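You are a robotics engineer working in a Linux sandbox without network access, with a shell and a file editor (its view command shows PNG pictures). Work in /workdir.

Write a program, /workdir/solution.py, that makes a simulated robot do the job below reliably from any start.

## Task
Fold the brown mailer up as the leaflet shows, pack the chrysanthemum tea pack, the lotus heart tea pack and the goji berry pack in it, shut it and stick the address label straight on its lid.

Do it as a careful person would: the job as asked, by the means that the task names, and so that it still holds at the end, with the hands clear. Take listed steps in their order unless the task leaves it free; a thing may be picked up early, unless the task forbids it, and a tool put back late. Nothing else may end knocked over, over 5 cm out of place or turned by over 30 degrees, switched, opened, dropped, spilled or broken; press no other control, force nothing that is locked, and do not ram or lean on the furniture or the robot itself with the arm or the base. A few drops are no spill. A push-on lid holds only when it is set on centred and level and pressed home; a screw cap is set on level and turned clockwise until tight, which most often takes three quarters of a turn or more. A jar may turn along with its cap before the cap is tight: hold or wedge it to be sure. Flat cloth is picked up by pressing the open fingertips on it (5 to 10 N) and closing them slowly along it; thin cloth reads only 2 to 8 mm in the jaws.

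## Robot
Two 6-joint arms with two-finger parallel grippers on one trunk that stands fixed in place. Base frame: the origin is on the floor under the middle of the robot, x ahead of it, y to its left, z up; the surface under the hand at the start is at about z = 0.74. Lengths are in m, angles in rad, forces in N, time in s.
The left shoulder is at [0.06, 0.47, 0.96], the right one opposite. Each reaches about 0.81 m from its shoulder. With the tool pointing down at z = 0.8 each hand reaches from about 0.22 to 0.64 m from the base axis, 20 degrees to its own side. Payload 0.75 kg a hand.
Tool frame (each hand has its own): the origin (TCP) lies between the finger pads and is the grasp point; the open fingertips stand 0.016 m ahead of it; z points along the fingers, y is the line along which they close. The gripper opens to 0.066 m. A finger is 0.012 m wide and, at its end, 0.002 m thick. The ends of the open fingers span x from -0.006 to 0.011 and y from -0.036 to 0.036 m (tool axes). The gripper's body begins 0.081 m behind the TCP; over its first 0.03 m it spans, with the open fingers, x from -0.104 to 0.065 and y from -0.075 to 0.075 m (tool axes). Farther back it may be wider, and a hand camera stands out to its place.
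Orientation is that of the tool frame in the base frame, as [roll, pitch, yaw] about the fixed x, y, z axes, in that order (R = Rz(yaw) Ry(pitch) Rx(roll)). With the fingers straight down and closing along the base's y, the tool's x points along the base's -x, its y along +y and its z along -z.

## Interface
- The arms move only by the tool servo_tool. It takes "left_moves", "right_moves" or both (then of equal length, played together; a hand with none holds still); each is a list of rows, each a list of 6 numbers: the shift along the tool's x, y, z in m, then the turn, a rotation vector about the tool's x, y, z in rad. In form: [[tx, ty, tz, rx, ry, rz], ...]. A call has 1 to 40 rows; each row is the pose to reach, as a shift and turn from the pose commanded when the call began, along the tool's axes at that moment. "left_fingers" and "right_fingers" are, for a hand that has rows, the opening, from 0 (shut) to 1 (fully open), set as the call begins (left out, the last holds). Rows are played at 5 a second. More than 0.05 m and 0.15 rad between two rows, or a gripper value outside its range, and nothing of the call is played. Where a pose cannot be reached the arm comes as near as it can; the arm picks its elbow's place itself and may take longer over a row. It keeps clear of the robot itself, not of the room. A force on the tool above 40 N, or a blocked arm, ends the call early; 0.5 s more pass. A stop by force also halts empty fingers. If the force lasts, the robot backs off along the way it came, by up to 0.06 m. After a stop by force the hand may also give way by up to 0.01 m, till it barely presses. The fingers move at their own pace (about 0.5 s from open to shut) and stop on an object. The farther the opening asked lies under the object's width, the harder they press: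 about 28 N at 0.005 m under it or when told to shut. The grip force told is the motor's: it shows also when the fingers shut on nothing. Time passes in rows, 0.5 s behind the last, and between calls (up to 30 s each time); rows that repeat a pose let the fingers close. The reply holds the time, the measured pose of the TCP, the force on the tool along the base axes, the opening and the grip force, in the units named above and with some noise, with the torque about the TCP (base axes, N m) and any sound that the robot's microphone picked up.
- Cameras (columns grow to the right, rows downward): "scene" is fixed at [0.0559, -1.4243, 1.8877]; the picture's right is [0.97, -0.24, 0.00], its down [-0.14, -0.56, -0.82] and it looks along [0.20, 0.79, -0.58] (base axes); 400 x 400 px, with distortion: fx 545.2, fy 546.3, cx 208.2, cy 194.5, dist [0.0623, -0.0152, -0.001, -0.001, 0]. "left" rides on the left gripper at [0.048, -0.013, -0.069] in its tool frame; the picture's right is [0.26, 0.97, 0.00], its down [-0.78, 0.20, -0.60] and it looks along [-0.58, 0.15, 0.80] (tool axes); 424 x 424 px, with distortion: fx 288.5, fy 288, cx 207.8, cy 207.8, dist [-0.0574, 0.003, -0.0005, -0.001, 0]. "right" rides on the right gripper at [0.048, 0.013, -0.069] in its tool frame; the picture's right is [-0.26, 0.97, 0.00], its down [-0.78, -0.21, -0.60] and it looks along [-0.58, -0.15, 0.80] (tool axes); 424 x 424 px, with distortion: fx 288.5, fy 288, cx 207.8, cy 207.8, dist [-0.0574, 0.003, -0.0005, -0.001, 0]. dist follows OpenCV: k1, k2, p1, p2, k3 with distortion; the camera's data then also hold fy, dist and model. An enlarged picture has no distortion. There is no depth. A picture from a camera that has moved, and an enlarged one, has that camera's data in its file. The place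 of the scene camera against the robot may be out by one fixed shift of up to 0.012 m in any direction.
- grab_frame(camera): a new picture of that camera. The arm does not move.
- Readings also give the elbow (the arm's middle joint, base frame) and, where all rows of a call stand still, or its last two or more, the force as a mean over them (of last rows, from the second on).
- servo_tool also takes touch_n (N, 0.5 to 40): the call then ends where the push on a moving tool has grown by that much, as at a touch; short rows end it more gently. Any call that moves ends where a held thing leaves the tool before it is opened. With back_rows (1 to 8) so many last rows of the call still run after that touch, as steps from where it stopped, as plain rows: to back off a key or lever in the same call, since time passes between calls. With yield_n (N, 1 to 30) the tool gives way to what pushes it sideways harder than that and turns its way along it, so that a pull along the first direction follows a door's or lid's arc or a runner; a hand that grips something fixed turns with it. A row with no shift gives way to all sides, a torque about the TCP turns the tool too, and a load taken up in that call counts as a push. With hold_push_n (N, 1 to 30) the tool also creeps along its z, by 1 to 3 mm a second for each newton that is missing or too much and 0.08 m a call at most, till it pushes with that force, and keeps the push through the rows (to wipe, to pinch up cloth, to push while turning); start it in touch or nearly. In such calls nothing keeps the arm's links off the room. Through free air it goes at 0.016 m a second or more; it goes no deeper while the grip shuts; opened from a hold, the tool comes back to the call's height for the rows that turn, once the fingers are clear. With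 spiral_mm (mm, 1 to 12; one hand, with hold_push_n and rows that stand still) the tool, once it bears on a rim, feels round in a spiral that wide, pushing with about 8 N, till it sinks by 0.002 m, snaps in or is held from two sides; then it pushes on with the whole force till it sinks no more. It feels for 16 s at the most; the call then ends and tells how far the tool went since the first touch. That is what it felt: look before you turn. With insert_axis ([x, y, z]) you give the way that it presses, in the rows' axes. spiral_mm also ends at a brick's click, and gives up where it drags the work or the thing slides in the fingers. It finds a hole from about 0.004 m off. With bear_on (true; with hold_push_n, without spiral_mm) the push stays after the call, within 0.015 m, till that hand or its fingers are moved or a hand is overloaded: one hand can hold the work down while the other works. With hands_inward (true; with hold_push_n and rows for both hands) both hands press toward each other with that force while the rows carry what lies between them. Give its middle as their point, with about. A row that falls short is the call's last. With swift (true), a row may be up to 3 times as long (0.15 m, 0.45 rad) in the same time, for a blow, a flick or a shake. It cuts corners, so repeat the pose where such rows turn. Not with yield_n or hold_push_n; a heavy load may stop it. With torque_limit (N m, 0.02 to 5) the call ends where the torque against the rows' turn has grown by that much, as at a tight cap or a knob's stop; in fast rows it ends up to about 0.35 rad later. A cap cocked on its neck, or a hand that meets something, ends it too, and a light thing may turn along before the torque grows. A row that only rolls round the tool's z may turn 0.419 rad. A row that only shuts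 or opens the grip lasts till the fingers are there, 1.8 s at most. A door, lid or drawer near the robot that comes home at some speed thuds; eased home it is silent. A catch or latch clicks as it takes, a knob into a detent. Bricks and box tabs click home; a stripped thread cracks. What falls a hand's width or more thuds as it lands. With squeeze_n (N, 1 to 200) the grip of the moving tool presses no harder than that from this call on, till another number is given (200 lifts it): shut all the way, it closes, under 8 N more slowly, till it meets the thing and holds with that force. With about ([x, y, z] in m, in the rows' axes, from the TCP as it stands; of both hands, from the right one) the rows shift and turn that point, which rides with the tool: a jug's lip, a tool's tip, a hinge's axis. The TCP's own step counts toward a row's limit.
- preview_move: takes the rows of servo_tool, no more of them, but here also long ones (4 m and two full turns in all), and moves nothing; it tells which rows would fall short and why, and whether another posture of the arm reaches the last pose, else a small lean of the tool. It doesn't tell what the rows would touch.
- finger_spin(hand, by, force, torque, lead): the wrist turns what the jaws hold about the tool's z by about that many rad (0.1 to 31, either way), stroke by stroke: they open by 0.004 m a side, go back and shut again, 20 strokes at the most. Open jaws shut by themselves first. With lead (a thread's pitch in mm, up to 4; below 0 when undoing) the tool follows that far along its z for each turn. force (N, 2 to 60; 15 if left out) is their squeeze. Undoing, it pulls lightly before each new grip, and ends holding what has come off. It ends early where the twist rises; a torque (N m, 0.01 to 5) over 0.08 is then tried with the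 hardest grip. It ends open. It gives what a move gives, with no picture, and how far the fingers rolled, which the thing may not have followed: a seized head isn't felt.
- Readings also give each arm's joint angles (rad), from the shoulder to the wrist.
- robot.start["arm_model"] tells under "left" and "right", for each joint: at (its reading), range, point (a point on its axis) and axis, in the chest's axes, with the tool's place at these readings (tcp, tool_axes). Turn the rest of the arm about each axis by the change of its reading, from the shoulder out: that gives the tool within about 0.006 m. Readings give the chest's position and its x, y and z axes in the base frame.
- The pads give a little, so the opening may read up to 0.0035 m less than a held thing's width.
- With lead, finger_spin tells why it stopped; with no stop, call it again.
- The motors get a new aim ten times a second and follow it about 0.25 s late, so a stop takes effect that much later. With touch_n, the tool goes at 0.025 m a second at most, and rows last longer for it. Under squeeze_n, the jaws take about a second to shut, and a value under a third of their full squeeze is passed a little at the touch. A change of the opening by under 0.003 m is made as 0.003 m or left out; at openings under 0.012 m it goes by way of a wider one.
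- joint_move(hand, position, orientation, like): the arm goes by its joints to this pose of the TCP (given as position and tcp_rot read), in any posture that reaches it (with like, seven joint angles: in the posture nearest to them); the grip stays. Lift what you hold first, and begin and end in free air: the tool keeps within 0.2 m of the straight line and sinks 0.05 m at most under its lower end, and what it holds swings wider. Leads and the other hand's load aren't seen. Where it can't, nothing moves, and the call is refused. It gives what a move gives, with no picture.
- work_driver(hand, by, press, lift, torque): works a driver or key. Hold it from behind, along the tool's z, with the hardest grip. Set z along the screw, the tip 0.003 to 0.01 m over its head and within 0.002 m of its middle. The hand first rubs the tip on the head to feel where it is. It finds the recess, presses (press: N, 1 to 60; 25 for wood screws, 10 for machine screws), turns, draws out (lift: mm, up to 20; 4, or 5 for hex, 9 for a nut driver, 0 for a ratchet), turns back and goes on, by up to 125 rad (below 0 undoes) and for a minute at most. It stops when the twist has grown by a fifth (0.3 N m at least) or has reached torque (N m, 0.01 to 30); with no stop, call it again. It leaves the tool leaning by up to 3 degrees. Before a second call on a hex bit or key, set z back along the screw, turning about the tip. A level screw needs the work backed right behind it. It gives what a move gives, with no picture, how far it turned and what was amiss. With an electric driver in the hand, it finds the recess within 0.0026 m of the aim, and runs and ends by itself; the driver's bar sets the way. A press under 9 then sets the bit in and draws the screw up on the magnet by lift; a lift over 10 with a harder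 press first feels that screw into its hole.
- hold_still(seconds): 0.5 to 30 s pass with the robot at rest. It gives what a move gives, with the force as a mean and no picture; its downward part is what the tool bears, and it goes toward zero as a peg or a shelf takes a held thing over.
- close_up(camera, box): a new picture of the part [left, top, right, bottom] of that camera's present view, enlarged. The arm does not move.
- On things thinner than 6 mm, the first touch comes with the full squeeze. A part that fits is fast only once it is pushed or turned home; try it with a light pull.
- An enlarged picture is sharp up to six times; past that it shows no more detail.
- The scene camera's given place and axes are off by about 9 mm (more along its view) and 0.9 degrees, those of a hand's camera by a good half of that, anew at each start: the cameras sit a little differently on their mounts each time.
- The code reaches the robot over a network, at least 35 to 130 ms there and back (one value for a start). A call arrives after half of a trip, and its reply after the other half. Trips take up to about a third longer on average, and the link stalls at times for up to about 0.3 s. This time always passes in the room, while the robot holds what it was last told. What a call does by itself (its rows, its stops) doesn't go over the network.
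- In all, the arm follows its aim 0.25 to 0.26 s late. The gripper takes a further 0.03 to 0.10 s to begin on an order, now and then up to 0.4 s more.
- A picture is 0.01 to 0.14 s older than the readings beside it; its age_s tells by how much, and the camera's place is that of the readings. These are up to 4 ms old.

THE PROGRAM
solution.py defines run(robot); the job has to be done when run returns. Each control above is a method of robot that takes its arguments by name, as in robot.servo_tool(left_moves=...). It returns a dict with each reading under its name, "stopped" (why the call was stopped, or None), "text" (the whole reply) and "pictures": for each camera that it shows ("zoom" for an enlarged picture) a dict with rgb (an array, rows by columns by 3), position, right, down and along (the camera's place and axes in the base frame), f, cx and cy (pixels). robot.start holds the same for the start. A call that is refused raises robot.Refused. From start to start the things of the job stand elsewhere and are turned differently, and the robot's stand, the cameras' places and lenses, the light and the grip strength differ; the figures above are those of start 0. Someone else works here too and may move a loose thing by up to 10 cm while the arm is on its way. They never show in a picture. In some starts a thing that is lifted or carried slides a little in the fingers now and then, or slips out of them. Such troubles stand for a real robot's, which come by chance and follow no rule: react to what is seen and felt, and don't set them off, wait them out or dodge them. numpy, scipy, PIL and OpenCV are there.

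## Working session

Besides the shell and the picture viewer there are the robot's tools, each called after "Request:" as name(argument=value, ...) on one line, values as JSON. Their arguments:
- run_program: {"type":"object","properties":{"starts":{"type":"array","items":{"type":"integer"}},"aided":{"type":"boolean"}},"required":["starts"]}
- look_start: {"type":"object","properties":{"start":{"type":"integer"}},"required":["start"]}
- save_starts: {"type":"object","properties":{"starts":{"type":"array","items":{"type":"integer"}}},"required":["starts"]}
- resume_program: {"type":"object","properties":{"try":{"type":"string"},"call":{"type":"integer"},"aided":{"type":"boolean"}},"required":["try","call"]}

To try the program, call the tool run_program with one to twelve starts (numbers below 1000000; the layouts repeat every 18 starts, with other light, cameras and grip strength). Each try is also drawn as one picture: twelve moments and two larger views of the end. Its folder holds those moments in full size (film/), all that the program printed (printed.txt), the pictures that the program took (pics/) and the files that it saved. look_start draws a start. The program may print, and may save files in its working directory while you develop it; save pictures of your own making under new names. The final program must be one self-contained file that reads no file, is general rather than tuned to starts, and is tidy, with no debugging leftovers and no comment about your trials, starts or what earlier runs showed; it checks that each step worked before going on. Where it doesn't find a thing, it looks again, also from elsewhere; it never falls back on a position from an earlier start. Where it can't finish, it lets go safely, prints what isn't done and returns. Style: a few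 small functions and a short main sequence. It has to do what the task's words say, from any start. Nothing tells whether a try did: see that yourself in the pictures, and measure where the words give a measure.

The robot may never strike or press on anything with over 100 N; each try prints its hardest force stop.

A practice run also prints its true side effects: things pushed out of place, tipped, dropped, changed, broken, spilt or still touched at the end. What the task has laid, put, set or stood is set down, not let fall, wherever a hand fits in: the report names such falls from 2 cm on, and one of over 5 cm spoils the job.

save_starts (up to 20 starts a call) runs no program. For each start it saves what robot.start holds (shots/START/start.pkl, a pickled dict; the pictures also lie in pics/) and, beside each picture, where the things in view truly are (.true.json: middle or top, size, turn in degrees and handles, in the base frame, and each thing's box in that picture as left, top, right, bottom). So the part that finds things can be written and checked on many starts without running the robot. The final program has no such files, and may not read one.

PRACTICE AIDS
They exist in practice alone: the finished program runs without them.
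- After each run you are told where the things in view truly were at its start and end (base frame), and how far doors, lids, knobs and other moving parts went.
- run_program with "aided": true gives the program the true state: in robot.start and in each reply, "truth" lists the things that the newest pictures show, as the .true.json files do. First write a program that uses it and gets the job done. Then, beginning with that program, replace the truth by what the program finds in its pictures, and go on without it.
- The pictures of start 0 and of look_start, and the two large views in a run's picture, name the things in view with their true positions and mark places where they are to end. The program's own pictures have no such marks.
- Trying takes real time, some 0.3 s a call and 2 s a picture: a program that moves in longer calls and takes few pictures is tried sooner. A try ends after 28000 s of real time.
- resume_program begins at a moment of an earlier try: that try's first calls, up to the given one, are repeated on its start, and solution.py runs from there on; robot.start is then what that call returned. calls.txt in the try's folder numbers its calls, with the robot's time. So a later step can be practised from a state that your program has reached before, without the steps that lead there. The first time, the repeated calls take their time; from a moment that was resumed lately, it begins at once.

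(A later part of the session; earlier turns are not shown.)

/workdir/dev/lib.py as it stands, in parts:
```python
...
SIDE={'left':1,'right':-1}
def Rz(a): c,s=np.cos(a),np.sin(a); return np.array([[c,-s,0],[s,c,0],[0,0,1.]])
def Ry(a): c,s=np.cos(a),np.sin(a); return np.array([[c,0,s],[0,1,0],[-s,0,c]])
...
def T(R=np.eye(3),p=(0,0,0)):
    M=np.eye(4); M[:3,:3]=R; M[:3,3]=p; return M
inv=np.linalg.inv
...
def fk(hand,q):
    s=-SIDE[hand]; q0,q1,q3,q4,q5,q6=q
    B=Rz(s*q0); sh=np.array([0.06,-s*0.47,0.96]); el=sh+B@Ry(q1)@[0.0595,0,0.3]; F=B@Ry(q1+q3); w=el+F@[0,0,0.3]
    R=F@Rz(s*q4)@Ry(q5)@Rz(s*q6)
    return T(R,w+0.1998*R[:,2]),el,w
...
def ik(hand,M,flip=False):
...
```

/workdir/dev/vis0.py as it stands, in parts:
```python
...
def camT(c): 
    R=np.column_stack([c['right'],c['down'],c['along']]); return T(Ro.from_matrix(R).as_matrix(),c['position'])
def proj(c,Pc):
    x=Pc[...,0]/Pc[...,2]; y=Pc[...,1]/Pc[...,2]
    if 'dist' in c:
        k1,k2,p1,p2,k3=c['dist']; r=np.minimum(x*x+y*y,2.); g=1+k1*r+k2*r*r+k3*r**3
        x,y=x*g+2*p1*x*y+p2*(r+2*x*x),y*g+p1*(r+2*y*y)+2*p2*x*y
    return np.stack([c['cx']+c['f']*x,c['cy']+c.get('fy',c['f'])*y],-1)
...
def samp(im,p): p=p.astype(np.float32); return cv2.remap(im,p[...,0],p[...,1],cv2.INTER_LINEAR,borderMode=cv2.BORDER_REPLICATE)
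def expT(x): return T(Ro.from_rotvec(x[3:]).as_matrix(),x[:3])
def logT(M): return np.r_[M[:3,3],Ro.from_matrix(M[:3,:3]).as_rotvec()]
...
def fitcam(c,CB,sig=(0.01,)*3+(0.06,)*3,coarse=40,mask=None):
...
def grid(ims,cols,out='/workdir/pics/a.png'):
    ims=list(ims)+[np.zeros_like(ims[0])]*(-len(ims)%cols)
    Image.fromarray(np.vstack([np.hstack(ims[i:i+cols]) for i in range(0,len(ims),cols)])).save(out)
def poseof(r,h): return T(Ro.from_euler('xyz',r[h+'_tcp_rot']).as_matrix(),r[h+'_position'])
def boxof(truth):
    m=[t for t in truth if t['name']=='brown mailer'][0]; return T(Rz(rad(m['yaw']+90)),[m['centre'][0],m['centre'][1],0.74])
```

Request:
run_program(starts=[3,5], aided=true)

```text
start 3: the program ran to its end; ended at 135 s after 125 calls; force stops 0; side effects: none; picture: runs/007_start3/film.png
truly, at the start (base frame, m): brown mailer middle [0.328, -0.001, 0.741], turned -94.0 degrees; chrysanthemum tea pack middle [0.521, 0.203, 0.756], turned -4.0 degrees; brown mailer inside top [0.332, -0.001, 0.743], turned -94.0 degrees; lotus heart tea pack middle [0.532, 0.29, 0.756], turned -11.0 degrees; goji berry pack middle [0.543, 0.378, 0.756], turned -5.0 degrees; address label middle [0.382, -0.39, 0.815], turned -79.0 degrees; brown mailer left inner wall middle [0.34, 0.201, 0.742], turned to -0.0 degrees (shut 90.0, open 0.0); brown mailer left wall top middle [0.338, 0.165, 0.742], turned to -0.0 degrees (shut 90.0, open 0.0); brown mailer left outer wall middle [0.336, 0.13, 0.741], turned to 0.0 degrees (shut 90.0, open 0.0); brown mailer right front ear middle [0.23, -0.117, 0.741], turned to -0.0 degrees (shut 90.0, open 0.0); brown mailer right outer wall middle [0.32, -0.132, 0.741], turned to 0.0 degrees (shut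 90.0, open 0.0); brown mailer front wall middle [0.237, 0.005, 0.741], turned to 0.0 degrees (shut 90.0, open 0.0); brown mailer right wall top middle [0.318, -0.168, 0.741], turned to -0.0 degrees (shut 90.0, open 0.0); brown mailer left back ear middle [0.425, 0.114, 0.741], turned to 0.0 degrees (shut 90.0, open 0.0); brown mailer left front ear middle [0.245, 0.125, 0.741], turned to -0.0 degrees (shut 90.0, open 0.0); brown mailer right inner wall middle [0.316, -0.203, 0.741], turned to -0.0 degrees (shut 90.0, open 0.0)
truly, at the end (base frame, m): brown mailer middle [0.328, -0.001, 0.741], turned -94.0 degrees; chrysanthemum tea pack middle [0.521, 0.203, 0.756], turned -4.0 degrees; brown mailer inside top [0.332, -0.001, 0.743], turned -94.0 degrees; lotus heart tea pack middle [0.532, 0.29, 0.756], turned -11.0 degrees; goji berry pack middle [0.543, 0.378, 0.756], turned -5.0 degrees; address label middle [0.382, -0.39, 0.815], turned -79.0 degrees; label feeder middle [0.422, -0.383, 0.777], turned -79.0 degrees; brown mailer right inner wall middle [0.316, -0.203, 0.741], turned to -0.0 degrees (shut 90.0, open 0.0); brown mailer left inner wall middle [0.34, 0.201, 0.742], turned to -0.0 degrees (shut 90.0, open 0.0); brown mailer right wall top middle [0.318, -0.168, 0.741], turned to -0.0 degrees (shut 90.0, open 0.0); brown mailer left wall top middle [0.338, 0.165, 0.742], turned to -0.0 degrees (shut 90.0, open 0.0); tea board middle [0.532, 0.29, 0.744], turned -7.0 degrees; brown mailer right outer wall middle [0.32, -0.132, 0.741], turned to 0.0 degrees (shut 90.0, open 0.0); brown mailer left outer wall middle [0.336, 0.13, 0.741], turned to 0.0 degrees (shut 90.0, open 0.0); brown mailer right back ear middle [0.41, -0.128, 0.741], turned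 to 0.0 degrees (shut 90.0, open 0.0); brown mailer left front ear middle [0.245, 0.125, 0.741], turned to -0.0 degrees (shut 90.0, open 0.0)
truly, parts that move: brown mailer left inner wall turns from 90 (shut) to 0 (open) degrees: -0 at the start, -0 to -0 on the way, -0 at the end; brown mailer left wall top turns from 90 (shut) to 0 (open) degrees: -0 at the start, -0 to -0 on the way, -0 at the end; brown mailer left outer wall turns from 90 (shut) to 0 (open) degrees: 0 at the start, 0 to 0 on the way, 0 at the end; brown mailer right front ear turns from 90 (shut) to 0 (open) degrees: -0 at the start, -0 to -0 on the way, -0 at the end; brown mailer right outer wall turns from 90 (shut) to 0 (open) degrees: 0 at the start, 0 to 0 on the way, 0 at the end; brown mailer front wall turns from 90 (shut) to 0 (open) degrees: 0 at the start, 0 to 0 on the way, 0 at the end; brown mailer right wall top turns from 90 (shut) to 0 (open) degrees: -0 at the start, -0 to -0 on the way, -0 at the end; brown mailer left back ear turns from 90 (shut) to 0 (open) degrees: 0 at the start, 0 to 0 on the way, 0 at the end

start 5: the program ran to its end; ended at 143 s after 125 calls; force stops 0; side effects: none; picture: runs/007_start5/film.png
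truly, at the start (base frame, m): brown mailer middle [0.277, -0.013, 0.741], turned -90.0 degrees; chrysanthemum tea pack middle [0.399, 0.431, 0.756], turned -136.0 degrees; brown mailer inside top [0.281, -0.013, 0.743], turned -90.0 degrees; lotus heart tea pack middle [0.457, 0.364, 0.756], turned -143.0 degrees; goji berry pack middle [0.514, 0.297, 0.756], turned -137.0 degrees; address label middle [0.308, -0.415, 0.815], turned -121.0 degrees; brown mailer back wall middle [0.369, -0.012, 0.741], turned to -0.0 degrees (shut 90.0, open 0.0); brown mailer front wall middle [0.186, -0.013, 0.741], turned to 0.0 degrees (shut 90.0, open 0.0); brown mailer right outer wall middle [0.278, -0.144, 0.741], turned to 0.0 degrees (shut 90.0, open 0.0); tea board middle [0.457, 0.364, 0.744], turned -139.0 degrees; brown mailer left outer wall middle [0.277, 0.118, 0.741], turned to 0.0 degrees (shut 90.0, open 0.0); brown mailer right back ear middle [0.368, -0.133, 0.741], turned to 0.0 degrees (shut 90.0, open 0.0); brown mailer left back ear middle [0.367, 0.109, 0.741], turned to 0.0 degrees (shut 90.0, open 0.0); brown mailer right front ear middle [0.188, -0.134, 0.741], turned to -0.0 degrees (shut 90.0, open 0.0); brown mailer left front ear middle [0.187, 0.108, 0.741], turned to -0.0 degrees (shut 90.0, open 0.0); brown mailer right wall top middle [0.278, -0.179, 0.741], turned to -0.0 degrees (shut 90.0, open 0.0)
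truly, at the end (base frame, m): brown mailer middle [0.277, -0.013, 0.741], turned -90.0 degrees; brown mailer inside top [0.281, -0.013, 0.743], turned -90.0 degrees; goji berry pack middle [0.514, 0.297, 0.756], turned -137.0 degrees; address label middle [0.308, -0.415, 0.815], turned -121.0 degrees; label feeder middle [0.343, -0.435, 0.777], turned -121.0 degrees; tea board middle [0.457, 0.364, 0.744], turned -139.0 degrees; brown mailer right inner wall middle [0.278, -0.215, 0.741], turned to -0.0 degrees (shut 90.0, open 0.0); brown mailer left inner wall middle [0.277, 0.19, 0.742], turned to -0.0 degrees (shut 90.0, open 0.0); brown mailer right wall top middle [0.278, -0.179, 0.741], turned to -0.0 degrees (shut 90.0, open 0.0); brown mailer left wall top middle [0.277, 0.154, 0.742], turned to -0.0 degrees (shut 90.0, open 0.0); brown mailer right outer wall middle [0.278, -0.144, 0.741], turned to 0.0 degrees (shut 90.0, open 0.0); brown mailer right back ear middle [0.368, -0.133, 0.741], turned to 0.0 degrees (shut 90.0, open 0.0); orange t-shirt middle [0.537, -0.558, 0.772], its own corners (two of the hem, then the upper outer ends) [[0.533, -0.479, 0.741], [0.541, -0.551, 0.741], [0.439, -0.607, 0.741], [0.614, -0.503, 0.741]], the middle of its top edge [0.514, -0.642, 0.745], 20% lying open; brown mailer left outer wall middle [0.277, 0.118, 0.741], turned to 0.0 degrees (shut 90.0, open 0.0); brown mailer left back ear middle [0.367, 0.109, 0.741], turned to 0.0 degrees (shut 90.0, open 0.0); brown mailer right front ear middle [0.188, -0.134, 0.741], turned to -0.0 degrees (shut 90.0, open 0.0)
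truly, parts that move: brown mailer back wall turns from 90 (shut) to 0 (open) degrees: -0 at the start, -0 to -0 on the way, -0 at the end; brown mailer front wall turns from 90 (shut) to 0 (open) degrees: 0 at the start, 0 to 0 on the way, 0 at the end; brown mailer right outer wall turns from 90 (shut) to 0 (open) degrees: 0 at the start, 0 to 0 on the way, 0 at the end; brown mailer left outer wall turns from 90 (shut) to 0 (open) degrees: 0 at the start, 0 to 0 on the way, 0 at the end; brown mailer right back ear turns from 90 (shut) to 0 (open) degrees: 0 at the start, 0 to 0 on the way, 0 at the end; brown mailer left back ear turns from 90 (shut) to 0 (open) degrees: 0 at the start, 0 to 0 on the way, 0 at the end; brown mailer right front ear turns from 90 (shut) to 0 (open) degrees: -0 at the start, -0 to -0 on the way, -0 at the end; brown mailer left front ear turns from 90 (shut) to 0 (open) degrees: -0 at the start, -0 to -0 on the way, -0 at the end
```

```bash
cd /workdir; ls -la --time-style=full-iso runs/*/log.pkl runs/*/solution.py | tail -12 | awk '{print $7,$9}'; grep -c STOP runs/00[78]*/log.txt
```

```text
12:07:37.832092453 runs/002_start4/solution.py
12:09:28.560805282 runs/003_start4/solution.py
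12:13:03.050588559 runs/004_start3/log.pkl
12:11:46.350566427 runs/004_start3/solution.py
12:14:15.558591618 runs/005_start16/log.pkl
12:14:06.100796394 runs/005_start16/solution.py
12:16:11.266596498 runs/006_start3/log.pkl
12:15:35.431293848 runs/006_start3/solution.py
12:20:28.878607364 runs/007_start3/log.pkl
12:17:41.250694881 runs/007_start3/solution.py
12:20:36.930607703 runs/007_start5/log.pkl
12:17:41.341142506 runs/007_start5/solution.py
runs/007_start3/log.txt:0
runs/007_start5/log.txt:0
```

```bash
cd /workdir; cat > dev/an5.py <<'EOF'
from vis0 import *
from scipy.optimize import least_squares
import os
def data(run):
    if os.path.exists(run+'/fits.pkl'): return pickle.load(open(run+'/fits.pkl','rb'))
    L=pickle.load(open(run+'/log.pkl','rb')); out={'left':[],'right':[]}; qp={}; dq={}
    for i,(n,k,r) in enumerate(L):
        if 'right_position' in r:
            st=r
            for h in SIDE:
                q=np.delete(st[h+'_joint angles'],2); dq[h]=q-qp.get(h,q); qp[h]=q
        for h in SIDE:
            if h not in r['pictures'] or i<20: continue
            c=r['pictures'][h]; B=boxof(r['truth']); C=camT(c); f=fitcam(c,inv(C)@B)
            if f is None or f['n']<70 or f['n']<0.9*f['of']: continue
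            out[h].append(dict(f,q=qp[h],dq=dq[h],M=poseof(st,h),C=C,B=B,c={k:v for k,v in c.items() if k!='rgb'}))
    pickle.dump(out,open(run+'/fits.pkl','wb')); return out
X0={h:T(np.array([[-0.2553*-SIDE[h],-0.7757,-0.5772],[0.9669,-0.2051*-SIDE[h],-0.152*-SIDE[h]],[0,-0.5969,0.8023]]),[0.048,-0.013*SIDE[h],-0.0695]) for h in SIDE}
def grav(h,q):
    M,el,w=fk(h,q); s=-SIDE[h]; sh=np.array([0.06,-s*0.47,0.96]); B=Rz(s*q[0]); F=B@Ry(q[1]+q[2]); z=M[:3,2]
    ms=[(0.8,(sh+el)/2+0.25*(el-sh)),(0.75,(el+w)/2),(0.9,w+0.1*z-0.012*M[:3,0])]
    ax=[np.array([0,0,s]),B[:,1],B[:,1],s*F[:,2],(F@Rz(s*q[3]))[:,1],s*z]; pt=[sh,sh,el,w,w,w]; fr=[0,0,1,2,2,2]
    return np.array([sum(np.cross(p-pt[j],[0,0,-9.81*m])@ax[j] for m,p in ms[fr[j]:]) for j in range(6)])
if __name__=='__main__':
  for run in sys.argv[1:]:
    D=data(run)
    for mode in ['off','off+grav','off+grav+sgn','off+sgn','off+grav+scale','off+grav+sgn+base']:
      def model(x,h,d):
        o=6+(h=='right')*36; q=d['q']; dq=x[o:o+6].copy()
        if 'grav' in mode: dq+=x[o+12:o+18]*d['g']
        if 'sgn' in mode: dq+=x[o+18:o+24]*np.tanh(d['dq']/0.02)
        if 'scale' in mode: dq+=x[o+24:o+30]*q
        E=expT(x[o+30:o+36]) if 'base' in mode else np.eye(4)
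        return E@fk(h,q+dq)[0]@inv(fk(h,q)[0])@d['C']@expT(x[o+6:o+12])
      for h in SIDE:
        for d in D[h]: d['g']=grav(h,d['q']); d['Lc']=np.linalg.cholesky(inv(inv(d['info'])*0.1+np.diag([1e-7]*3+[1e-6]*3))).T
      def errs(x): return [(h,d,logT(inv(model(x,h,d))@d['B']@expT(x[:6]*[1,1,0,0,0,1])@inv(d['CB']))) for h in SIDE for d in D[h]]
      f=lambda x:np.r_[np.concatenate([d['Lc']@e for h,d,e in errs(x)]),x/0.05]
      x=least_squares(f,np.zeros(78),loss='soft_l1',max_nfev=12).x
      tipe={h:[] for h in SIDE}
      for h,d,e in errs(x):
        t=inv(X0[h])@[0,0,0.016,1]; tipe[h].append(np.r_[(expT(e)@t-t)[:3]*1000,deg(e[3:])])
      print(run[-6:],mode,'box',(x[[0,1,5]]*1000).round(1))
      for h in SIDE:
        o=6+(h=='right')*36; print('  ',h,len(D[h]),'rms',np.sqrt(np.mean(np.square(tipe[h]),0)).round(2),*[(x[o+6*k:o+6*k+6]*1000).round(0).astype(int) for k in range(6) if np.abs(x[o+6*k:o+6*k+6]).max()>1e-5])
EOF
time python3 dev/an5.py runs/007_start3 runs/007_start5
```

```text
start3 off box [3.8 1.7 8.8]
   left 22 rms [0.93 0.8  1.03 0.27 0.32 0.13] [-3  0 -4 -5  0  4] [-4  3 -3 -1 -1 -5]
   right 26 rms [3.71 2.79 2.28 0.6  0.81 0.64] [  7  -5 -12  11 -26   6] [-1  1  9 -8 -4  4]
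start3 off+grav box [6.3 2.5 9.1]
   left 22 rms [1.4  1.19 1.25 0.3  0.34 0.14] [-6  1 -1 -5  1  2] [-3  3 -3 -1 -1 -3] [ 0  0 -2 -1  1  0]
   right 26 rms [4.52 3.81 2.61 0.73 0.91 0.79] [  7   0  -2   9 -15   6] [-1  2  9 -6 -3  5] [ 0  1 -9  2 -1  0]
start3 off+grav+sgn box [ 3.6 -0.9  2.9]
   left 22 rms [1.78 1.01 1.29 0.37 0.39 0.2 ] [ 0  0 -1 -1  1  1] [-3  3 -2  0 -1 -2] [ 0  0 -2  0  0  0] [ 0  0 -1  1  0  0]
   right 26 rms [4.44 3.9  3.95 1.51 1.62 1.31] [ 3  0 -2  4 -6  2] [-1  2  9 -2  0  2] [ 0  1 -7  0  0  0] [ 3  0  0 -2  0  0]
start3 off+sgn box [3.7 1.8 9. ]
   left 22 rms [0.94 0.75 1.01 0.27 0.28 0.11] [-3  0 -4 -5  0  4] [-4  3 -4 -2 -1 -5] [-1  0 -1  1  0  0]
   right 26 rms [3.31 2.76 2.12 0.58 0.83 0.58] [  6  -5 -11  11 -27   5] [-1  1  9 -7 -3  4] [ 3  0  1 -4  1  1]
start3 off+grav+scale box [5.2 2.1 8.2]
   left 22 rms [1.12 1.08 1.14 0.31 0.37 0.15] [-2  0 -1 -3  1  2] [-4  3 -3  0 -1 -3] [ 0  0 -2  0  1  0] [-3 -1  0  1  0  0]
   right 26 rms [3.11 2.55 3.05 0.71 0.9  0.57] [  2   0  -1   7 -11   6] [-1  1  7 -5 -3  5] [ 0  0 -5  1  0  0] [  5   0   2  -2 -14   3]
start3 off+grav+sgn+base box [ 4.5 -0.8  5.1]
   left 22 rms [0.79 0.66 0.92 0.28 0.29 0.15] [-1  0  0 -3  1  3] [-4  2 -3 -2 -1 -3] [0 0 0 0 1 0] [ 0  0 -1  0  0  0] [ 2 -1  0  1  1  0]
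   right 26 rms [2.9  2.25 2.05 0.61 0.86 0.77] [ -2   0  -3   9 -12   5] [-1  4  5 -6 -4  4] [  0   0 -11   1   0   0] [ 3  1 -1 -3  1 -1] [ -6   2 -12   6   0  -4]
start5 off box [ 6.5  0.7 12.5]
   left 24 rms [0.61 0.83 0.59 0.2  0.26 0.2 ] [-21   4  -6  39  -5  25] [ -6   5 -12   3  15 -20]
   right 25 rms [1.32 0.89 0.79 0.17 0.2  0.11] [ 16  -1 -10 -24 -38  10] [-1 -5 -2 -6 -8  7]
start5 off+grav box [ 5.5  1.2 14.7]
   left 24 rms [1.07 1.02 0.92 0.36 0.31 0.26] [-23   4   1  45  -5  28] [ -6   4 -11   3  20 -19] [ 0 -1  0 -5 -1  1]
   right 25 rms [1.58 1.34 1.02 0.17 0.34 0.14] [ 21   2   0 -24 -45   9] [-1 -5 -5 -6 -4  8] [ 0  0 -3  8  1  1]
start5 off+grav+sgn box [9.2 2.  8.6]
   left 24 rms [0.81 1.08 0.66 0.25 0.61 0.13] [-25   3  -1  36  -1  21] [ -5   4 -11   0   8 -21] [ 0  0 -3 -4  0  0] [ 0 -1 -1  1  2  0]
   right 25 rms [1.8  1.87 0.79 0.3  0.41 0.26] [  9   0   0 -21 -30   9] [ -2  -5  -2  -7 -11   4] [ 0  0 -4  5  0  1] [0 0 0 0 2 3]
start5 off+sgn box [ 7.7  2.1 -1.6]
   left 24 rms [1.13 1.75 2.41 0.42 0.39 0.24] [-19   1  -5  27  -4  23] [ -5   3  -8   1  10 -20] [-1  0  0  0  2  1]
   right 25 rms [2.55 2.18 1.22 0.42 0.48 0.41] [  6  -8 -12 -12 -24   9] [  0  -7   1  -5 -11   3] [ 3  1  2 -1  1  1]
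start5 off+grav+scale box [ 7.6 -0.1 10.9]
   left 24 rms [0.94 1.07 0.63 0.22 0.64 0.27] [-13   3  -1  37  -1  23] [ -6   5 -13   0  10 -21] [ 0  1 -5 -3 -1  0] [-7 -3  1  4  1  3]
   right 25 rms [1.22 0.99 0.89 0.31 0.28 0.19] [  6   0   0 -24 -17  11] [-1 -5 -2 -6 -9  7] [ 0  0 -2  2 -3  1] [  8   1   0  -3 -17   3]
start5 off+grav+sgn+base box [ 5.9  2.5 -6.9]
   left 24 rms [1.23 1.81 0.97 0.32 0.33 0.23] [-10   1   0  23  -2  19] [ -6   3 -10  -1  10 -16] [ 0  0 -2 -1  1  0] [-2  0 -1  0  3  1] [-4 -4  3 -3  9 12]
   right 25 rms [1.51 1.23 0.98 0.31 0.46 0.43] [ -4  -1  -2 -12 -15   6] [-1 -4 -4 -7 -7  3] [ 0  1 -9  3 -1  0] [1 1 1 0 1 2] [-2  2 -9 -3 -8 -5]
real	1m8.026s
user	1m14.813s
sys	0m1.166s
```

```bash
cd /workdir; cat > dev/an6.py <<'EOF'
from an5 import *
def solve(D,feats,verbose=False):
    nf=len(feats); N=3+2*(6+6*nf); x=np.zeros(N)
    def err(x,h,d):
        o=3+(h=='right')*(6+6*nf); q=d['q']; dq=sum(x[o+6+6*k:o+12+6*k]*f(d) for k,f in enumerate(feats))
        return logT(inv(fk(h,q+dq)[0]@d['X']@expT(x[o:o+6]))@d['B']@expT(np.array([x[0],x[1],0,0,0,x[2]]))@inv(d['CB']))
    for it in range(6):
        A=np.eye(N)/0.05**2; g=-x/0.05**2
        for h in SIDE:
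            o=3+(h=='right')*(6+6*nf); idx=list(range(3))+list(range(o,o+6+6*nf))
            for d in D[h]:
                e=err(x,h,d)
                if it<2:
                    d['J']=np.zeros((6,N))
                    for k in idx: y=x.copy(); y[k]+=1e-5; d['J'][:,k]=(err(y,h,d)-e)/1e-5
                W=d['W']/(1+e@d['W']@e/12*(it>0)); A+=d['J'].T@W@d['J']; g-=d['J'].T@W@e
        x+=np.linalg.solve(A,g)
    print(' box',(x[:3]*1000).round(1))
    for h in SIDE:
        o=3+(h=='right')*(6+6*nf); t=inv(X0[h])@[0,0,0.016,1]; E=[]
        for d in D[h]:
            e=err(x,h,d); E.append(np.r_[X0[h][:3,:3]@(expT(e)@t-t)[:3]*1000,X0[h][:3,:3]@deg(e[3:])])
            if verbose: print('    ',E[-1].round(1),d['n'],d['q'].round(1),d['g'][1:].round(2))
        print('  ',h,'rms',np.sqrt(np.mean(np.square(E),0)).round(2),*[(x[o+6*k:o+6*k+6]*1000).round(0).astype(int) for k in range(nf+1)])
one=lambda d:1
if __name__=='__main__':
  for run in sys.argv[1:]:
    D=data(run)
    for h in SIDE:
        for d in D[h]: d['g']=grav(h,d['q']); d['W']=inv(inv(d['info'])*0.3+np.diag([1e-7]*3+[1e-6]*3)); d['X']=inv(fk(h,d['q'])[0])@d['C']
    for n,F in dict(off=[one],grav=[one,lambda d:d['g']],play=[one,lambda d:np.tanh(d['g']/0.1)],gp=[one,lambda d:d['g'],lambda d:np.tanh(d['g']/0.1)],gsgn=[one,lambda d:d['g'],lambda d:np.tanh(d['dq']/0.02)],gsc=[one,lambda d:d['g'],lambda d:d['q']]).items():
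        print(run[-6:],n,end=''); solve(D,F)
EOF
time python3 dev/an6.py runs/007_start3 runs/007_start5
```

```text
start3 off box [ 5.   3.7 21.5]
   left rms [0.63 0.48 0.92 0.16 0.2  0.1 ] [-5  2 -3 -6 -2 -7] [-7  1 -4 -7  3 12]
   right rms [0.52 0.77 0.48 0.13 0.13 0.09] [-1  4  4 -5 -9 -6] [  5   3   0  19 -60  -1]
start3 grav box [ 5.   3.9 21.4]
   left rms [0.61 0.51 0.89 0.15 0.21 0.1 ] [-5  2 -3 -6 -1 -8] [ -7   1 -13  -7   4  10] [0 0 3 3 0 4]
   right rms [0.49 0.73 0.47 0.14 0.13 0.08] [ -1   4   4  -5 -11  -4] [  5   3   1  19 -59  -3] [ 0  0 -1  1  0 36]
start3 play box [ 4.9  4.  21.8]
   left rms [0.66 0.46 0.92 0.15 0.2  0.09] [-5  2 -3 -6 -1 -8] [-7  0 -1 -7  4 10] [ 0  0 -1  1  0  0]
   right rms [0.49 0.73 0.47 0.14 0.13 0.08] [ -1   4   4  -5 -10  -5] [  6   2  -1  19 -59  -2] [ 0  2 -1  0  0  4]
start3 gp box [ 5.   3.9 21.6]
   left rms [0.63 0.51 0.89 0.15 0.2  0.09] [-5  2 -3 -6 -1 -7] [-7  0 -6 -7  4 11] [ 0  0  3 -1  2  4] [ 0  0 -6  1 -1  0]
   right rms [0.47 0.72 0.47 0.14 0.13 0.07] [ -1   4   4  -5 -10  -5] [  5   2   1  19 -59  -2] [ 0  0 -1  5 -5  6] [ 0  2  1 -1  1  4]
start3 gsgn box [ 4.9  3.8 21.5]
   left rms [0.6  0.51 0.88 0.15 0.2  0.1 ] [ -5   2  -3  -6   2 -11] [ -7   0 -12  -7   4   6] [0 0 2 3 2 5] [0 0 0 0 1 0]
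   right rms [0.49 0.75 0.46 0.13 0.13 0.08] [ -1   4   4  -5 -10  -5] [  5   3   1  19 -59  -2] [ 0  0 -1  1  0 35] [0 0 0 0 0 0]
start3 gsc box [ 5.3  3.8 21.4]
   left rms [0.63 0.5  0.89 0.16 0.2  0.1 ] [-5  2 -3 -6 -1 -7] [ -7  -4 -11  -7   6  10] [ 0  1  2  5 -3  5] [-1 -6  0  2 -2  0]
   right rms [0.49 0.68 0.46 0.14 0.12 0.08] [-1  4  3 -5 -9 -6] [  7   2   8  19 -63  -1] [ 0  1 -2 -3  4 41] [-2 -4 -1 -2  2  0]
start5 off box [ 6.9  1.6 11.5]
   left rms [0.4  0.6  0.64 0.14 0.16 0.08] [ -6   4 -11   3  15 -18] [-22  -1   1  37  -8  30]
   right rms [0.6  0.58 0.44 0.15 0.15 0.08] [-2 -4 -5 -6 -7  7] [ 17   4  -8 -24 -45  11]
start5 grav box [ 6.5  1.2 11.1]
   left rms [0.36 0.61 0.63 0.14 0.16 0.07] [ -6   4 -11   3  16 -20] [-21  -2   1  37  -8  29] [ 0  0  0 -1  0  8]
   right rms [0.6  0.52 0.43 0.13 0.13 0.07] [ -1  -4  -4  -5 -14  15] [ 17  -1  -4 -23 -44   1] [ 0  0  0  7 -1 22]
start5 play box [ 6.8  1.3 11.3]
   left rms [0.38 0.6  0.63 0.14 0.16 0.08] [ -6   4 -11   3  16 -19] [-21   0   0  37  -8  29] [0 0 0 0 0 1]
   right rms [0.58 0.51 0.43 0.15 0.14 0.07] [ -1  -4  -4  -6 -11  11] [ 17   1  -4 -23 -44   5] [ 0  1 -4  1 -1  2]
start5 gp box [ 6.4  1.2 11. ]
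   left rms [0.36 0.61 0.62 0.14 0.16 0.07] [ -6   4 -11   3  16 -19] [-21  -1   1  37  -8  30] [ 0  0  0 -2 -2 -2] [ 0 -1  1  1  0  1]
   right rms [0.59 0.52 0.43 0.13 0.13 0.07] [ -1  -4  -4  -5 -15  17] [ 17  -1  -2 -23 -44  -1] [ 0  0  0  9  4 -4] [ 0 -1 -2 -1 -1  3]
start5 gsgn box [ 6.5  1.1 10.9]
   left rms [0.35 0.61 0.63 0.14 0.16 0.07] [ -6   4 -11   3  16 -21] [-21  -1   0  37  -8  28] [ 0  0  0 -1  1  8] [0 0 0 0 0 0]
   right rms [0.57 0.51 0.45 0.13 0.13 0.07] [ -1  -4  -4  -5 -13  14] [ 17  -2  -3 -23 -44   2] [ 0  0 -1  7 -1 23] [0 0 0 0 0 0]
start5 gsc box [ 6.5  1.4 11.2]
   left rms [0.32 0.56 0.66 0.14 0.16 0.07] [ -6   5 -11   3  18 -23] [-21  -3  16  37  -9  25] [ 0  1 -3 -1  3  3] [ 0 -5 -3  0  0  0]
   right rms [0.55 0.53 0.45 0.13 0.13 0.08] [ -1  -4  -5  -5 -12  13] [ 19  -2   3 -23 -41   4] [ 0  1 -1  8 -5 21] [-3 -6 -2  1 -4  0]
real	0m3.956s
user	0m3.995s
sys	0m0.094s
```

```bash
cd /workdir; cat > dev/an7.py <<'EOF'
from vis0 import *
ims=[]
for run,h in [('runs/007_start3','right'),('runs/007_start5','left')]:
    L=pickle.load(open(run+'/log.pkl','rb'))
    P=[(r['pictures'][h],r['state'][h+'_width']) for n,k,r in L[1:20] if h in r['pictures']]
    for c,w in [P[0],P[2],P[4]]:
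        im=(255*(c['rgb']/255.)**0.5).astype(np.uint8); im=cv2.resize(im,None,fx=1.25,fy=1.25); cv2.putText(im,str(w),(5,20),0,0.6,(255,0,0)); ims.append(im)
grid(ims,3)
EOF
python3 dev/an7.py
```

```text
(no output)
```

View /workdir/pics/a.png

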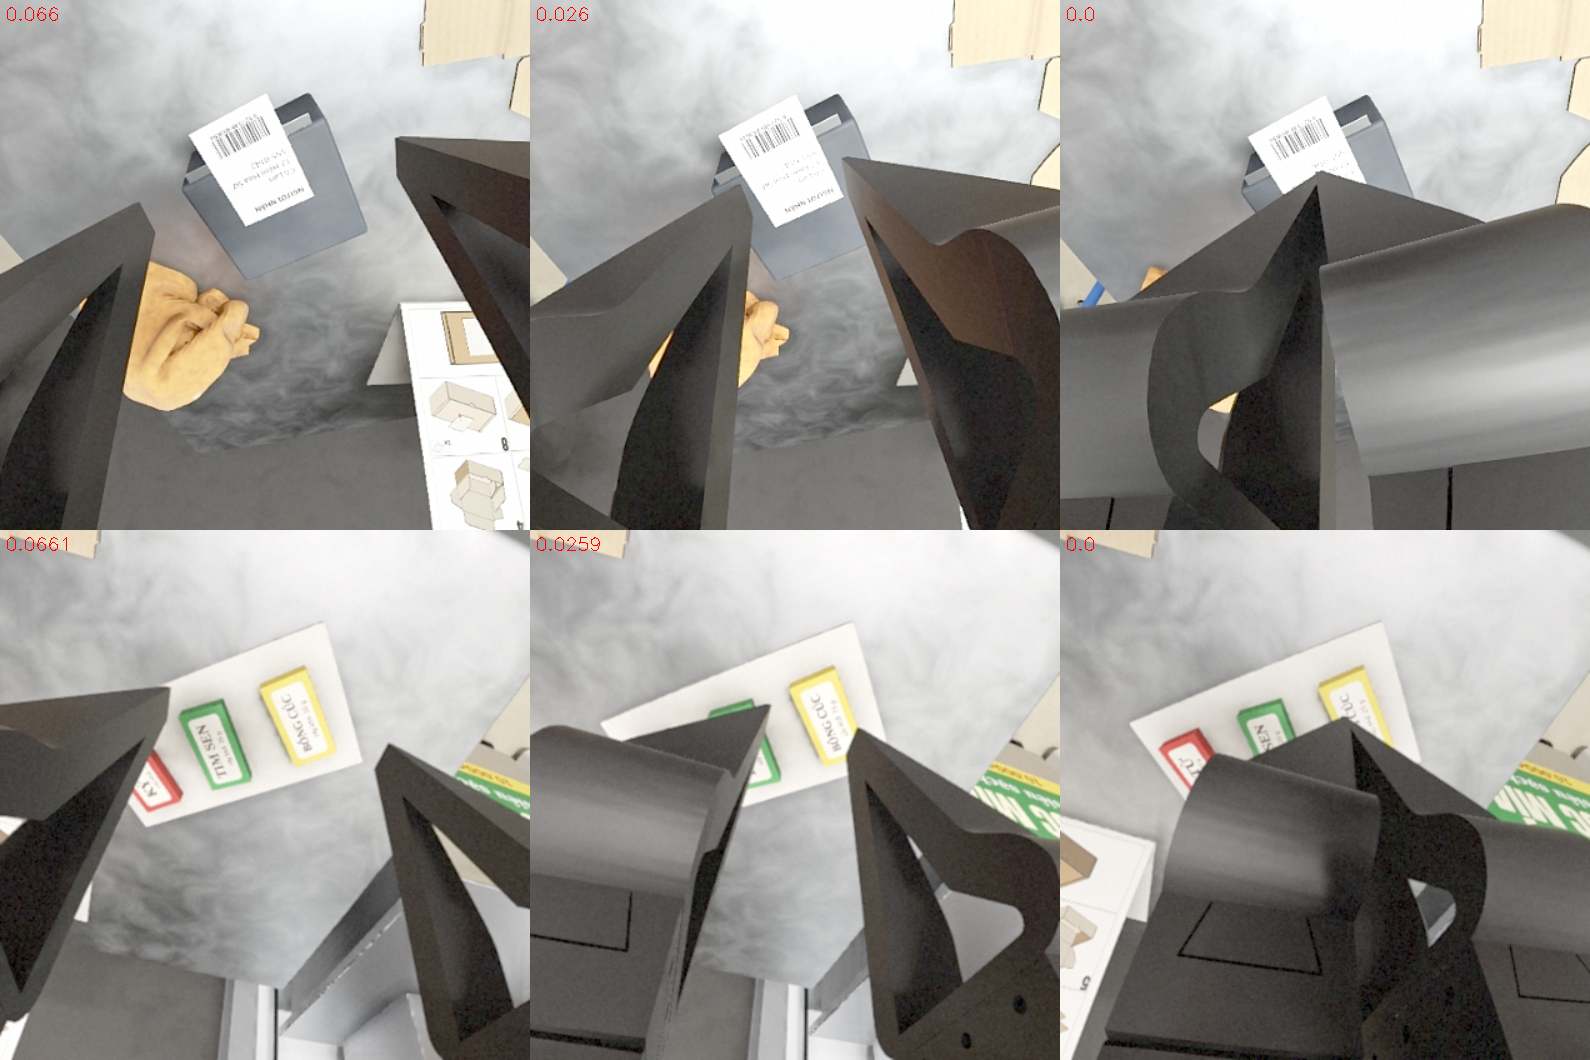

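```bash
cd /workdir; sed -i 's/^one=lambda d:1/    return x\none=lambda d:1/' dev/an6.py; cat > dev/an8.py <<'EOF'
from an6 import *
obs=[];cams=[]
for run in ['runs/007_start3','runs/007_start5']:
    D=data(run)
    for h in SIDE:
        for d in D[h]: d['g']=grav(h,d['q']); d['W']=inv(inv(d['info'])*0.3+np.diag([1e-7]*3+[1e-6]*3)); d['X']=inv(fk(h,d['q'])[0])@d['C']
    x=solve(D,[one]); L=pickle.load(open(run+'/log.pkl','rb'))
    for h in SIDE:
        o=3+(h=='right')*12; X=np.mean([inv(d['M'])@d['C'] for d in D[h]],0); X[:3,:3]=Ro.from_matrix(X[:3,:3]).as_matrix(); print(h,X.round(4).tolist()); cams.append(X@expT(x[o:o+6]))
        P=[(r['pictures'][h],r['state'][h+'_width']) for n,k,r in L[1:20] if h in r['pictures']]
        for c,w in P[:3]: obs.append((len(cams)-1,c,w))
# g: zt,xp,xm,th, dxp,dyp, dxm,dym
g0=np.array([0.016,0.009,-0.004,0.002,0.3,0.3,-0.3,0.0])
def edges(g,w):
    zt,xp,xm,th,dxp,dyp,dxm,dym=g; out=[]
    for s in (1,-1):
        A=np.array([xp,s*(w/2+th),zt]); Ai=np.array([xp,s*w/2,zt]); Bi=np.array([xm,s*w/2,zt]); mid=np.array([(xp+xm)/2,s*(w/2+0.003),zt-0.015])
        out+=[(A,A+0.035*np.array([dxp,s*dyp,-1]),mid),(Ai,Bi,mid),(Bi,Bi+0.04*np.array([dxm,s*dym,-1]),mid)]
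    return out
def pts(x,k,c,w):
    X=inv(cams[k]@expT(x[8+6*k:14+6*k])); P=[];N=[]
    for a,b,m in edges(x[:8],w):
        t=np.linspace(0.12,0.9,10)[:,None]; p=proj(c,app(X,a+t*(b-a))); d=p[-1]-p[0]; n=np.array([-d[1],d[0]])/np.linalg.norm(d); n*=np.sign(n@(p[0]-proj(c,app(X,m)))); P.append(p); N+=[n]*10
    return np.vstack(P),np.array(N)
x=np.r_[g0,np.zeros(24)]
for rng in [25,20,15,10,6,4,3]:
    M=[]
    for k,c,w in obs:
        V=np.sqrt(cv2.GaussianBlur(c['rgb'].astype(np.float32).mean(2),(0,0),0.7)); p,n=pts(x,k,c,w); s=np.arange(-rng,rng+.1,.25); f=samp(V**2,p[:,None]+n[:,None]*s[None,:,None]); g=(f[:,8:]-f[:,:-8])*(f[:,:-8]<90); i=g.argmax(1)
        M.append((p+n*s[4:-4][i,None],n,(g.max(1)>20)&(p>3).all(1)&(p<420).all(1)))
    def f(x): return np.r_[np.concatenate([(((pts(x,*o)[0]-e)*n).sum(1))*ok for o,(e,n,ok) in zip(obs,M)]),(x[8:].reshape(4,6)/([0.0003]*3+[0.002]*3)).ravel(),(x[:8]-g0)/np.array([1,1,1,.1,99,99,99,99])*100]
    r=least_squares(f,x,loss='cauchy',f_scale=rng/5,x_scale=np.r_[[1e-3]*4,[.03]*4,[1e-3]*24]); x=r.x
print(x[:8],(x[8:].reshape(4,6)*1000).round(1),np.median(np.abs(r.fun[r.fun!=0])))
ims=[]
for k,c,w in obs[::3]+obs[2::6]:
    im=(255*(c['rgb']/255.)**0.5).astype(np.uint8)
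    for p in pts(x,k,c,w)[0]: cv2.circle(im,tuple(p.round().astype(int).tolist()),1,(255,0,0),-1)
    ims.append(im)
grid(ims,3)
EOF
python3 dev/an8.py
```

```text
 box [ 5.   3.7 21.5]
   left rms [0.63 0.48 0.92 0.16 0.2  0.1 ] [-5  2 -3 -6 -2 -7] [-7  1 -4 -7  3 12]
   right rms [0.52 0.77 0.48 0.13 0.13 0.09] [-1  4  4 -5 -9 -6] [  5   3   0  19 -60  -1]
left [[0.2566, -0.7759, -0.5763, 0.0478], [0.9665, 0.2059, 0.1531, -0.0124], [-0.0001, -0.5963, 0.8028, -0.0698], [0.0, 0.0, 0.0, 1.0]]
right [[-0.2551, -0.7759, -0.577, 0.0478], [0.9669, -0.2046, -0.1524, 0.0128], [0.0002, -0.5968, 0.8024, -0.0696], [0.0, 0.0, 0.0, 1.0]]
 box [ 6.9  1.6 11.5]
   left rms [0.4  0.6  0.64 0.14 0.16 0.08] [ -6   4 -11   3  15 -18] [-22  -1   1  37  -8  30]
   right rms [0.6  0.58 0.44 0.15 0.15 0.08] [-2 -4 -5 -6 -7  7] [ 17   4  -8 -24 -45  11]
left [[0.2558, -0.7755, -0.5772, 0.0477], [0.9667, 0.2056, 0.1522, -0.0127], [0.0007, -0.597, 0.8023, -0.0697], [0.0, 0.0, 0.0, 1.0]]
right [[-0.2561, -0.776, -0.5764, 0.0477], [0.9667, -0.2057, -0.1526, 0.0127], [-0.0001, -0.5963, 0.8028, -0.0695], [0.0, 0.0, 0.0, 1.0]]
[ 0.0155  0.008  -0.0018  0.002   0.1981  0.4419 -0.3643  0.1008] [[-0.4 -0.1 -0.1  0.1 -0.8  6.9]
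 [ 0.1  0.1  0.1 -0.3 -3.9  4.2]
 [ 0.3 -0.1  0.   0.5 -7.1 14.8]
 [-0.   0.1 -0.5 -0.3 -0.1 -3.6]] 0.2210851989732448
```

View /workdir/pics/a.png

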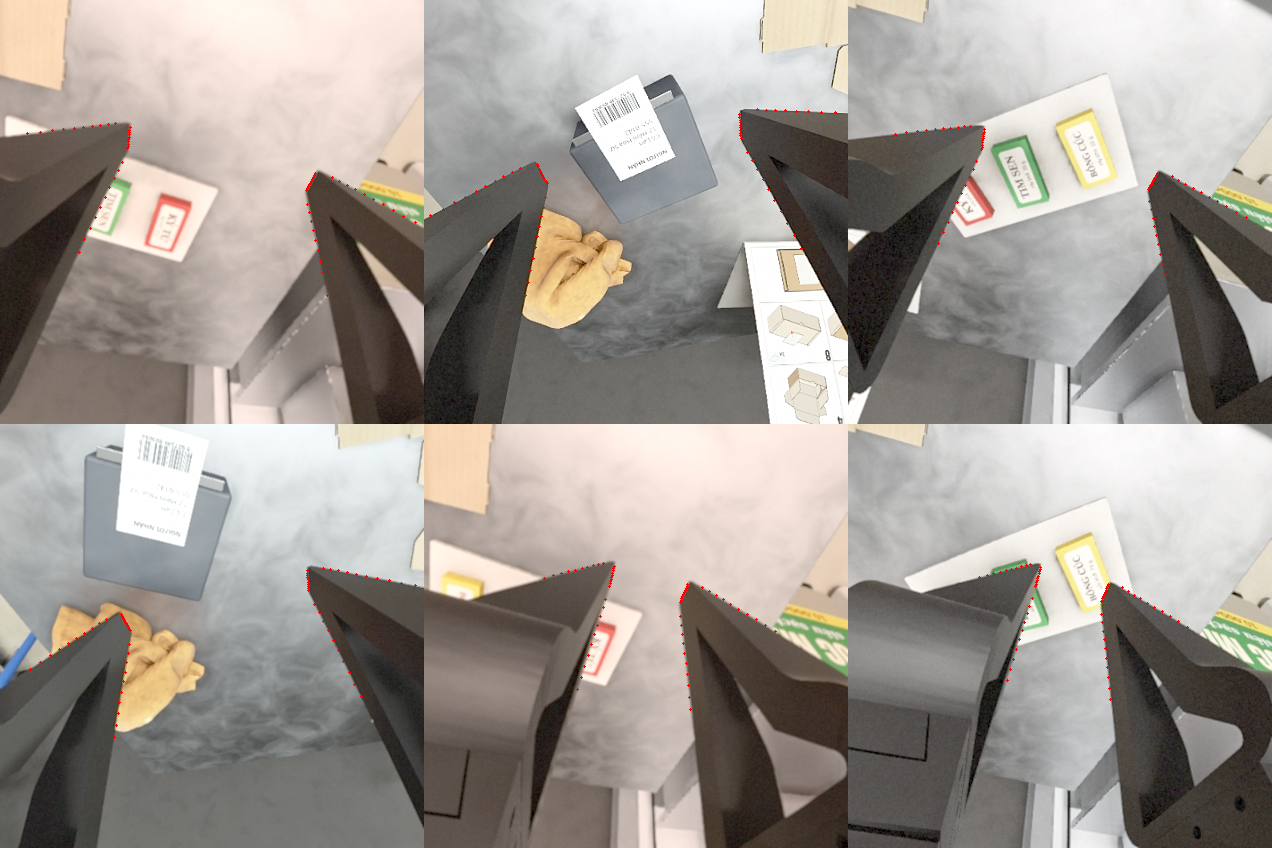

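```bash
cd /workdir; cat > dev/an9.py <<'EOF'
from an5 import *
import matplotlib
EOF
python3 -c "import matplotlib" ; cat > dev/an9.py <<'EOF'
from an5 import *
for run in sys.argv[1:]:
  L=pickle.load(open(run+'/log.pkl','rb'))
  for h in SIDE:
    cmd=poseof(L[0][2],h); E=[];S=[];G=[];Q=[]; qp=ik(h,cmd); 
    for i,(n,k,r) in enumerate(L):
        if h+'_moves' not in k: continue
        row=k[h+'_moves'][-1]; cmd=cmd@expT(np.array(row)); qc=ik(h,cmd); q=ik(h,poseof(r,h))
        if i>20: E.append(q-qc); S.append(qc-qp); G.append(grav(h,q)); Q.append(q)
        qp=qc
    E,S,G=map(np.array,(E,S,G)); print(run[-6:],h)
    for j in range(6):
        m=np.abs(S[:,j])>0.05; s=np.sign(S[m,j]); A=np.c_[s*0+1,s,G[m,j],s*np.abs(G[m,j])]; x=np.linalg.lstsq(A[:,:2],E[m,j],rcond=None)[0]; y=np.linalg.lstsq(A,E[m,j],rcond=None)[0]
        print('  ',j,(x*1000).round(1),'rms',(np.std(E[m,j]-A[:,:2]@x)*1000).round(1),'|',(y*1000).round(1),(np.std(E[m,j]-A@y)*1000).round(1),'g',G[m,j].min().round(1),G[m,j].max().round(1))
EOF
python3 dev/an9.py runs/007_start3 runs/007_start5
```

```text
start3 left
   0 [-0.5 -2.5] rms 2.5 | [-0.5 -2.5  0.   0. ] 2.5 g 0.0 0.0
   1 [ 13.4 -22.5] rms 6.0 | [ -3.5 -13.1   2.1  -1.3] 4.9 g 3.5 9.6
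   2 [-0.6 -9.3] rms 9.7 | [ 38.5   8.  -10.9  -4.9] 9.3 g 3.2 4.0
   3 [-3.5 -0.7] rms 4.9 | [ -4.6  -2.8 -13.4   3.3] 3.9 g -0.4 0.4
   4 [ 1.6 -2.8] rms 6.6 | [  2.1   4.2 -23.8 -59.5] 5.5 g -0.3 0.3
   5 [ 0.2 -2.8] rms 4.3 | [  0.3  -3.8 137.7  29.3] 3.3 g -0.0 0.1
start3 right
   0 [-1.8 -0.8] rms 2.5 | [-1.8 -0.8  0.   0. ] 2.5 g 0.0 0.0
   1 [  6.7 -16.5] rms 6.1 | [-14.5  -7.1   3.   -1.5] 2.3 g 3.4 10.0
   2 [-0.1 -8.6] rms 4.9 | [ 9.7 -1.5 -2.8 -2. ] 4.8 g 2.9 4.0
   3 [ 2.9 -0.8] rms 4.6 | [  2.5  -0.3 -10.1  -8.1] 4.3 g -0.4 0.4
   4 [ 2.9 -4.7] rms 4.7 | [ 3.1 -5.  -3.5  1.5] 4.7 g -0.2 0.4
   5 [ 0.2 -3.2] rms 5.4 | [  0.5  -6.2   5.2 130.5] 4.6 g -0.1 0.1
start5 left
   0 [ 2.8 -2.6] rms 2.9 | [ 2.8 -2.6  0.   0. ] 2.9 g 0.0 0.0
   1 [ 11.4 -16.4] rms 7.0 | [-7.2 -0.   2.6 -2.3] 3.9 g 3.4 9.6
   2 [ 1.2 -7.7] rms 6.9 | [ 11.1 -19.6  -2.8   3.4] 6.8 g 3.0 3.9
   3 [-15.6  -3.2] rms 8.1 | [-16.6   1.4 -12.1 -28.5] 7.4 g -0.5 0.4
   4 [ 1.2 -2.7] rms 5.6 | [  1.8  -2.5 -10.7  -5.9] 5.3 g -0.2 0.4
   5 [ 6.5 -4.1] rms 8.7 | [  6.9  -5.3 -71.8  23.4] 8.3 g -0.1 0.1
start5 right
   0 [-1.8 -1.3] rms 3.8 | [-1.8 -1.3  0.   0. ] 3.8 g 0.0 0.0
   1 [  0.9 -15.4] rms 4.7 | [-12.4 -10.7   2.1  -1. ] 3.5 g 3.4 9.7
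   2 [ 2.3 -8.1] rms 8.3 | [ 17.1 -22.9  -4.1   4. ] 8.2 g 3.1 3.9
   3 [ 5.9 -2.8] rms 6.1 | [ 5.  -6.2 -2.8 15.8] 5.3 g -0.5 0.3
   4 [ 0.2 -2.1] rms 5.2 | [ 0.6 -3.5 -7.8  6. ] 4.9 g -0.4 0.4
   5 [-3.3 -3.3] rms 6.5 | [ -3.5  -2.7  30.8 -35. ] 6.4 g -0.0 0.1Traceback (most recent call last):
  File "<string>", line 1, in <module>
    import matplotlib
ModuleNotFoundError: No module named 'matplotlib'
```

```bash
cd /workdir; cat > dev/an9.py <<'EOF'
from an5 import *
for run in sys.argv[1:]:
  L=pickle.load(open(run+'/log.pkl','rb'))
  for h in SIDE:
   for hyp in ['cmd','measax']:
    cmd=poseof(L[0][2],h); E=[];S=[];G=[];Q=[]; qp=ik(h,cmd); M=cmd
    for i,(n,k,r) in enumerate(L):
        if h+'_moves' in k:
            row=np.array(k[h+'_moves'][-1]); A=cmd[:3,:3] if hyp=='cmd' else M[:3,:3]
            cmd=T(Ro.from_rotvec(A@row[3:]).as_matrix()@cmd[:3,:3],cmd[:3,3]+A@row[:3]); qc=ik(h,cmd); q=ik(h,poseof(r,h))
            if i>20: E.append(q-qc); S.append(qc-qp); G.append(grav(h,q)); Q.append(logT(poseof(r,h)@inv(cmd))[3:])
            qp=qc
        if h+'_position' in r: M=poseof(r,h)
    E,S,G=map(np.array,(E,S,G)); o=[]
    for j in range(6):
        m=np.abs(S[:,j])>0.08; s=np.sign(S[m,j]); A=np.c_[s*0+1,s,G[m,j],s*np.abs(G[m,j])][:,:4 if j==1 else 2]; y=np.linalg.lstsq(A,E[m,j],rcond=None)[0]
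        o.append(f'{(y*1000).round(1)} {(np.std(E[m,j]-A@y)*1000).round(1)}')
    print(run[-6:],h,hyp,' | '.join(o))
EOF
python3 dev/an9.py runs/007_start3 runs/007_start5
```

```text
start3 left cmd [-0.5 -2.5] 2.6 | [ -2.6 -12.8   2.   -1.3] 5.1 | [  0.  -10.3] 10.0 | [-2.4 -0.3] 4.5 | [ 1.7 -2.7] 7.0 | [ 0.3 -2.9] 4.5
start3 left measax [ 2.4 -2.3] 7.8 | [ -17.9 -123.6    6.3   12. ] 26.1 | [-32.9  -8.6] 42.6 | [-7.  6.] 23.8 | [ 9.2 -3.5] 28.9 | [ 7.5 -7.8] 15.1
start3 right cmd [-1.9 -0.8] 2.7 | [-14.4  -7.8   3.   -1.5] 2.1 | [-0.4 -8.9] 4.8 | [ 3.  -0.7] 4.7 | [ 2.9 -4.7] 4.7 | [-0.  -3.4] 5.4
start3 right measax [6.7 2.6] 15.8 | [70.2 -4.6 -6.7 -0.7] 24.3 | [ 14.9 -10. ] 42.5 | [-26.2  -2.1] 76.3 | [-2.4  4.4] 45.2 | [25.1 -8. ] 84.9
start5 left cmd [ 3.  -2.8] 3.1 | [-7.3 -0.   2.6 -2.3] 4.2 | [ 0.5 -7. ] 7.0 | [-15.6  -3.2] 8.2 | [ 1.5 -2.6] 5.7 | [ 6.3 -4.3] 8.8
start5 left measax [ 8.5 -4.3] 11.9 | [24.1 12.9  0.7 -4.3] 15.7 | [-42.4  -4.2] 30.5 | [-10.9   1.9] 35.0 | [24.3 -7.6] 34.9 | [ 3.  -9.6] 36.3
start5 right cmd [-1.7 -1.3] 4.1 | [-12.4 -10.7   2.1  -1. ] 3.5 | [ 1.8 -8. ] 8.5 | [ 6.2 -2.8] 6.5 | [ 0.3 -2.2] 5.3 | [-3.1 -3.6] 6.5
start5 right measax [5.9 0.2] 16.9 | [-25.6 -81.1   5.1   8.8] 14.8 | [ 9.9 -2.1] 42.8 | [-26.5  11.2] 56.2 | [-15.3 -17.4] 41.4 | [ 14.2 -22.7] 47.2
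```

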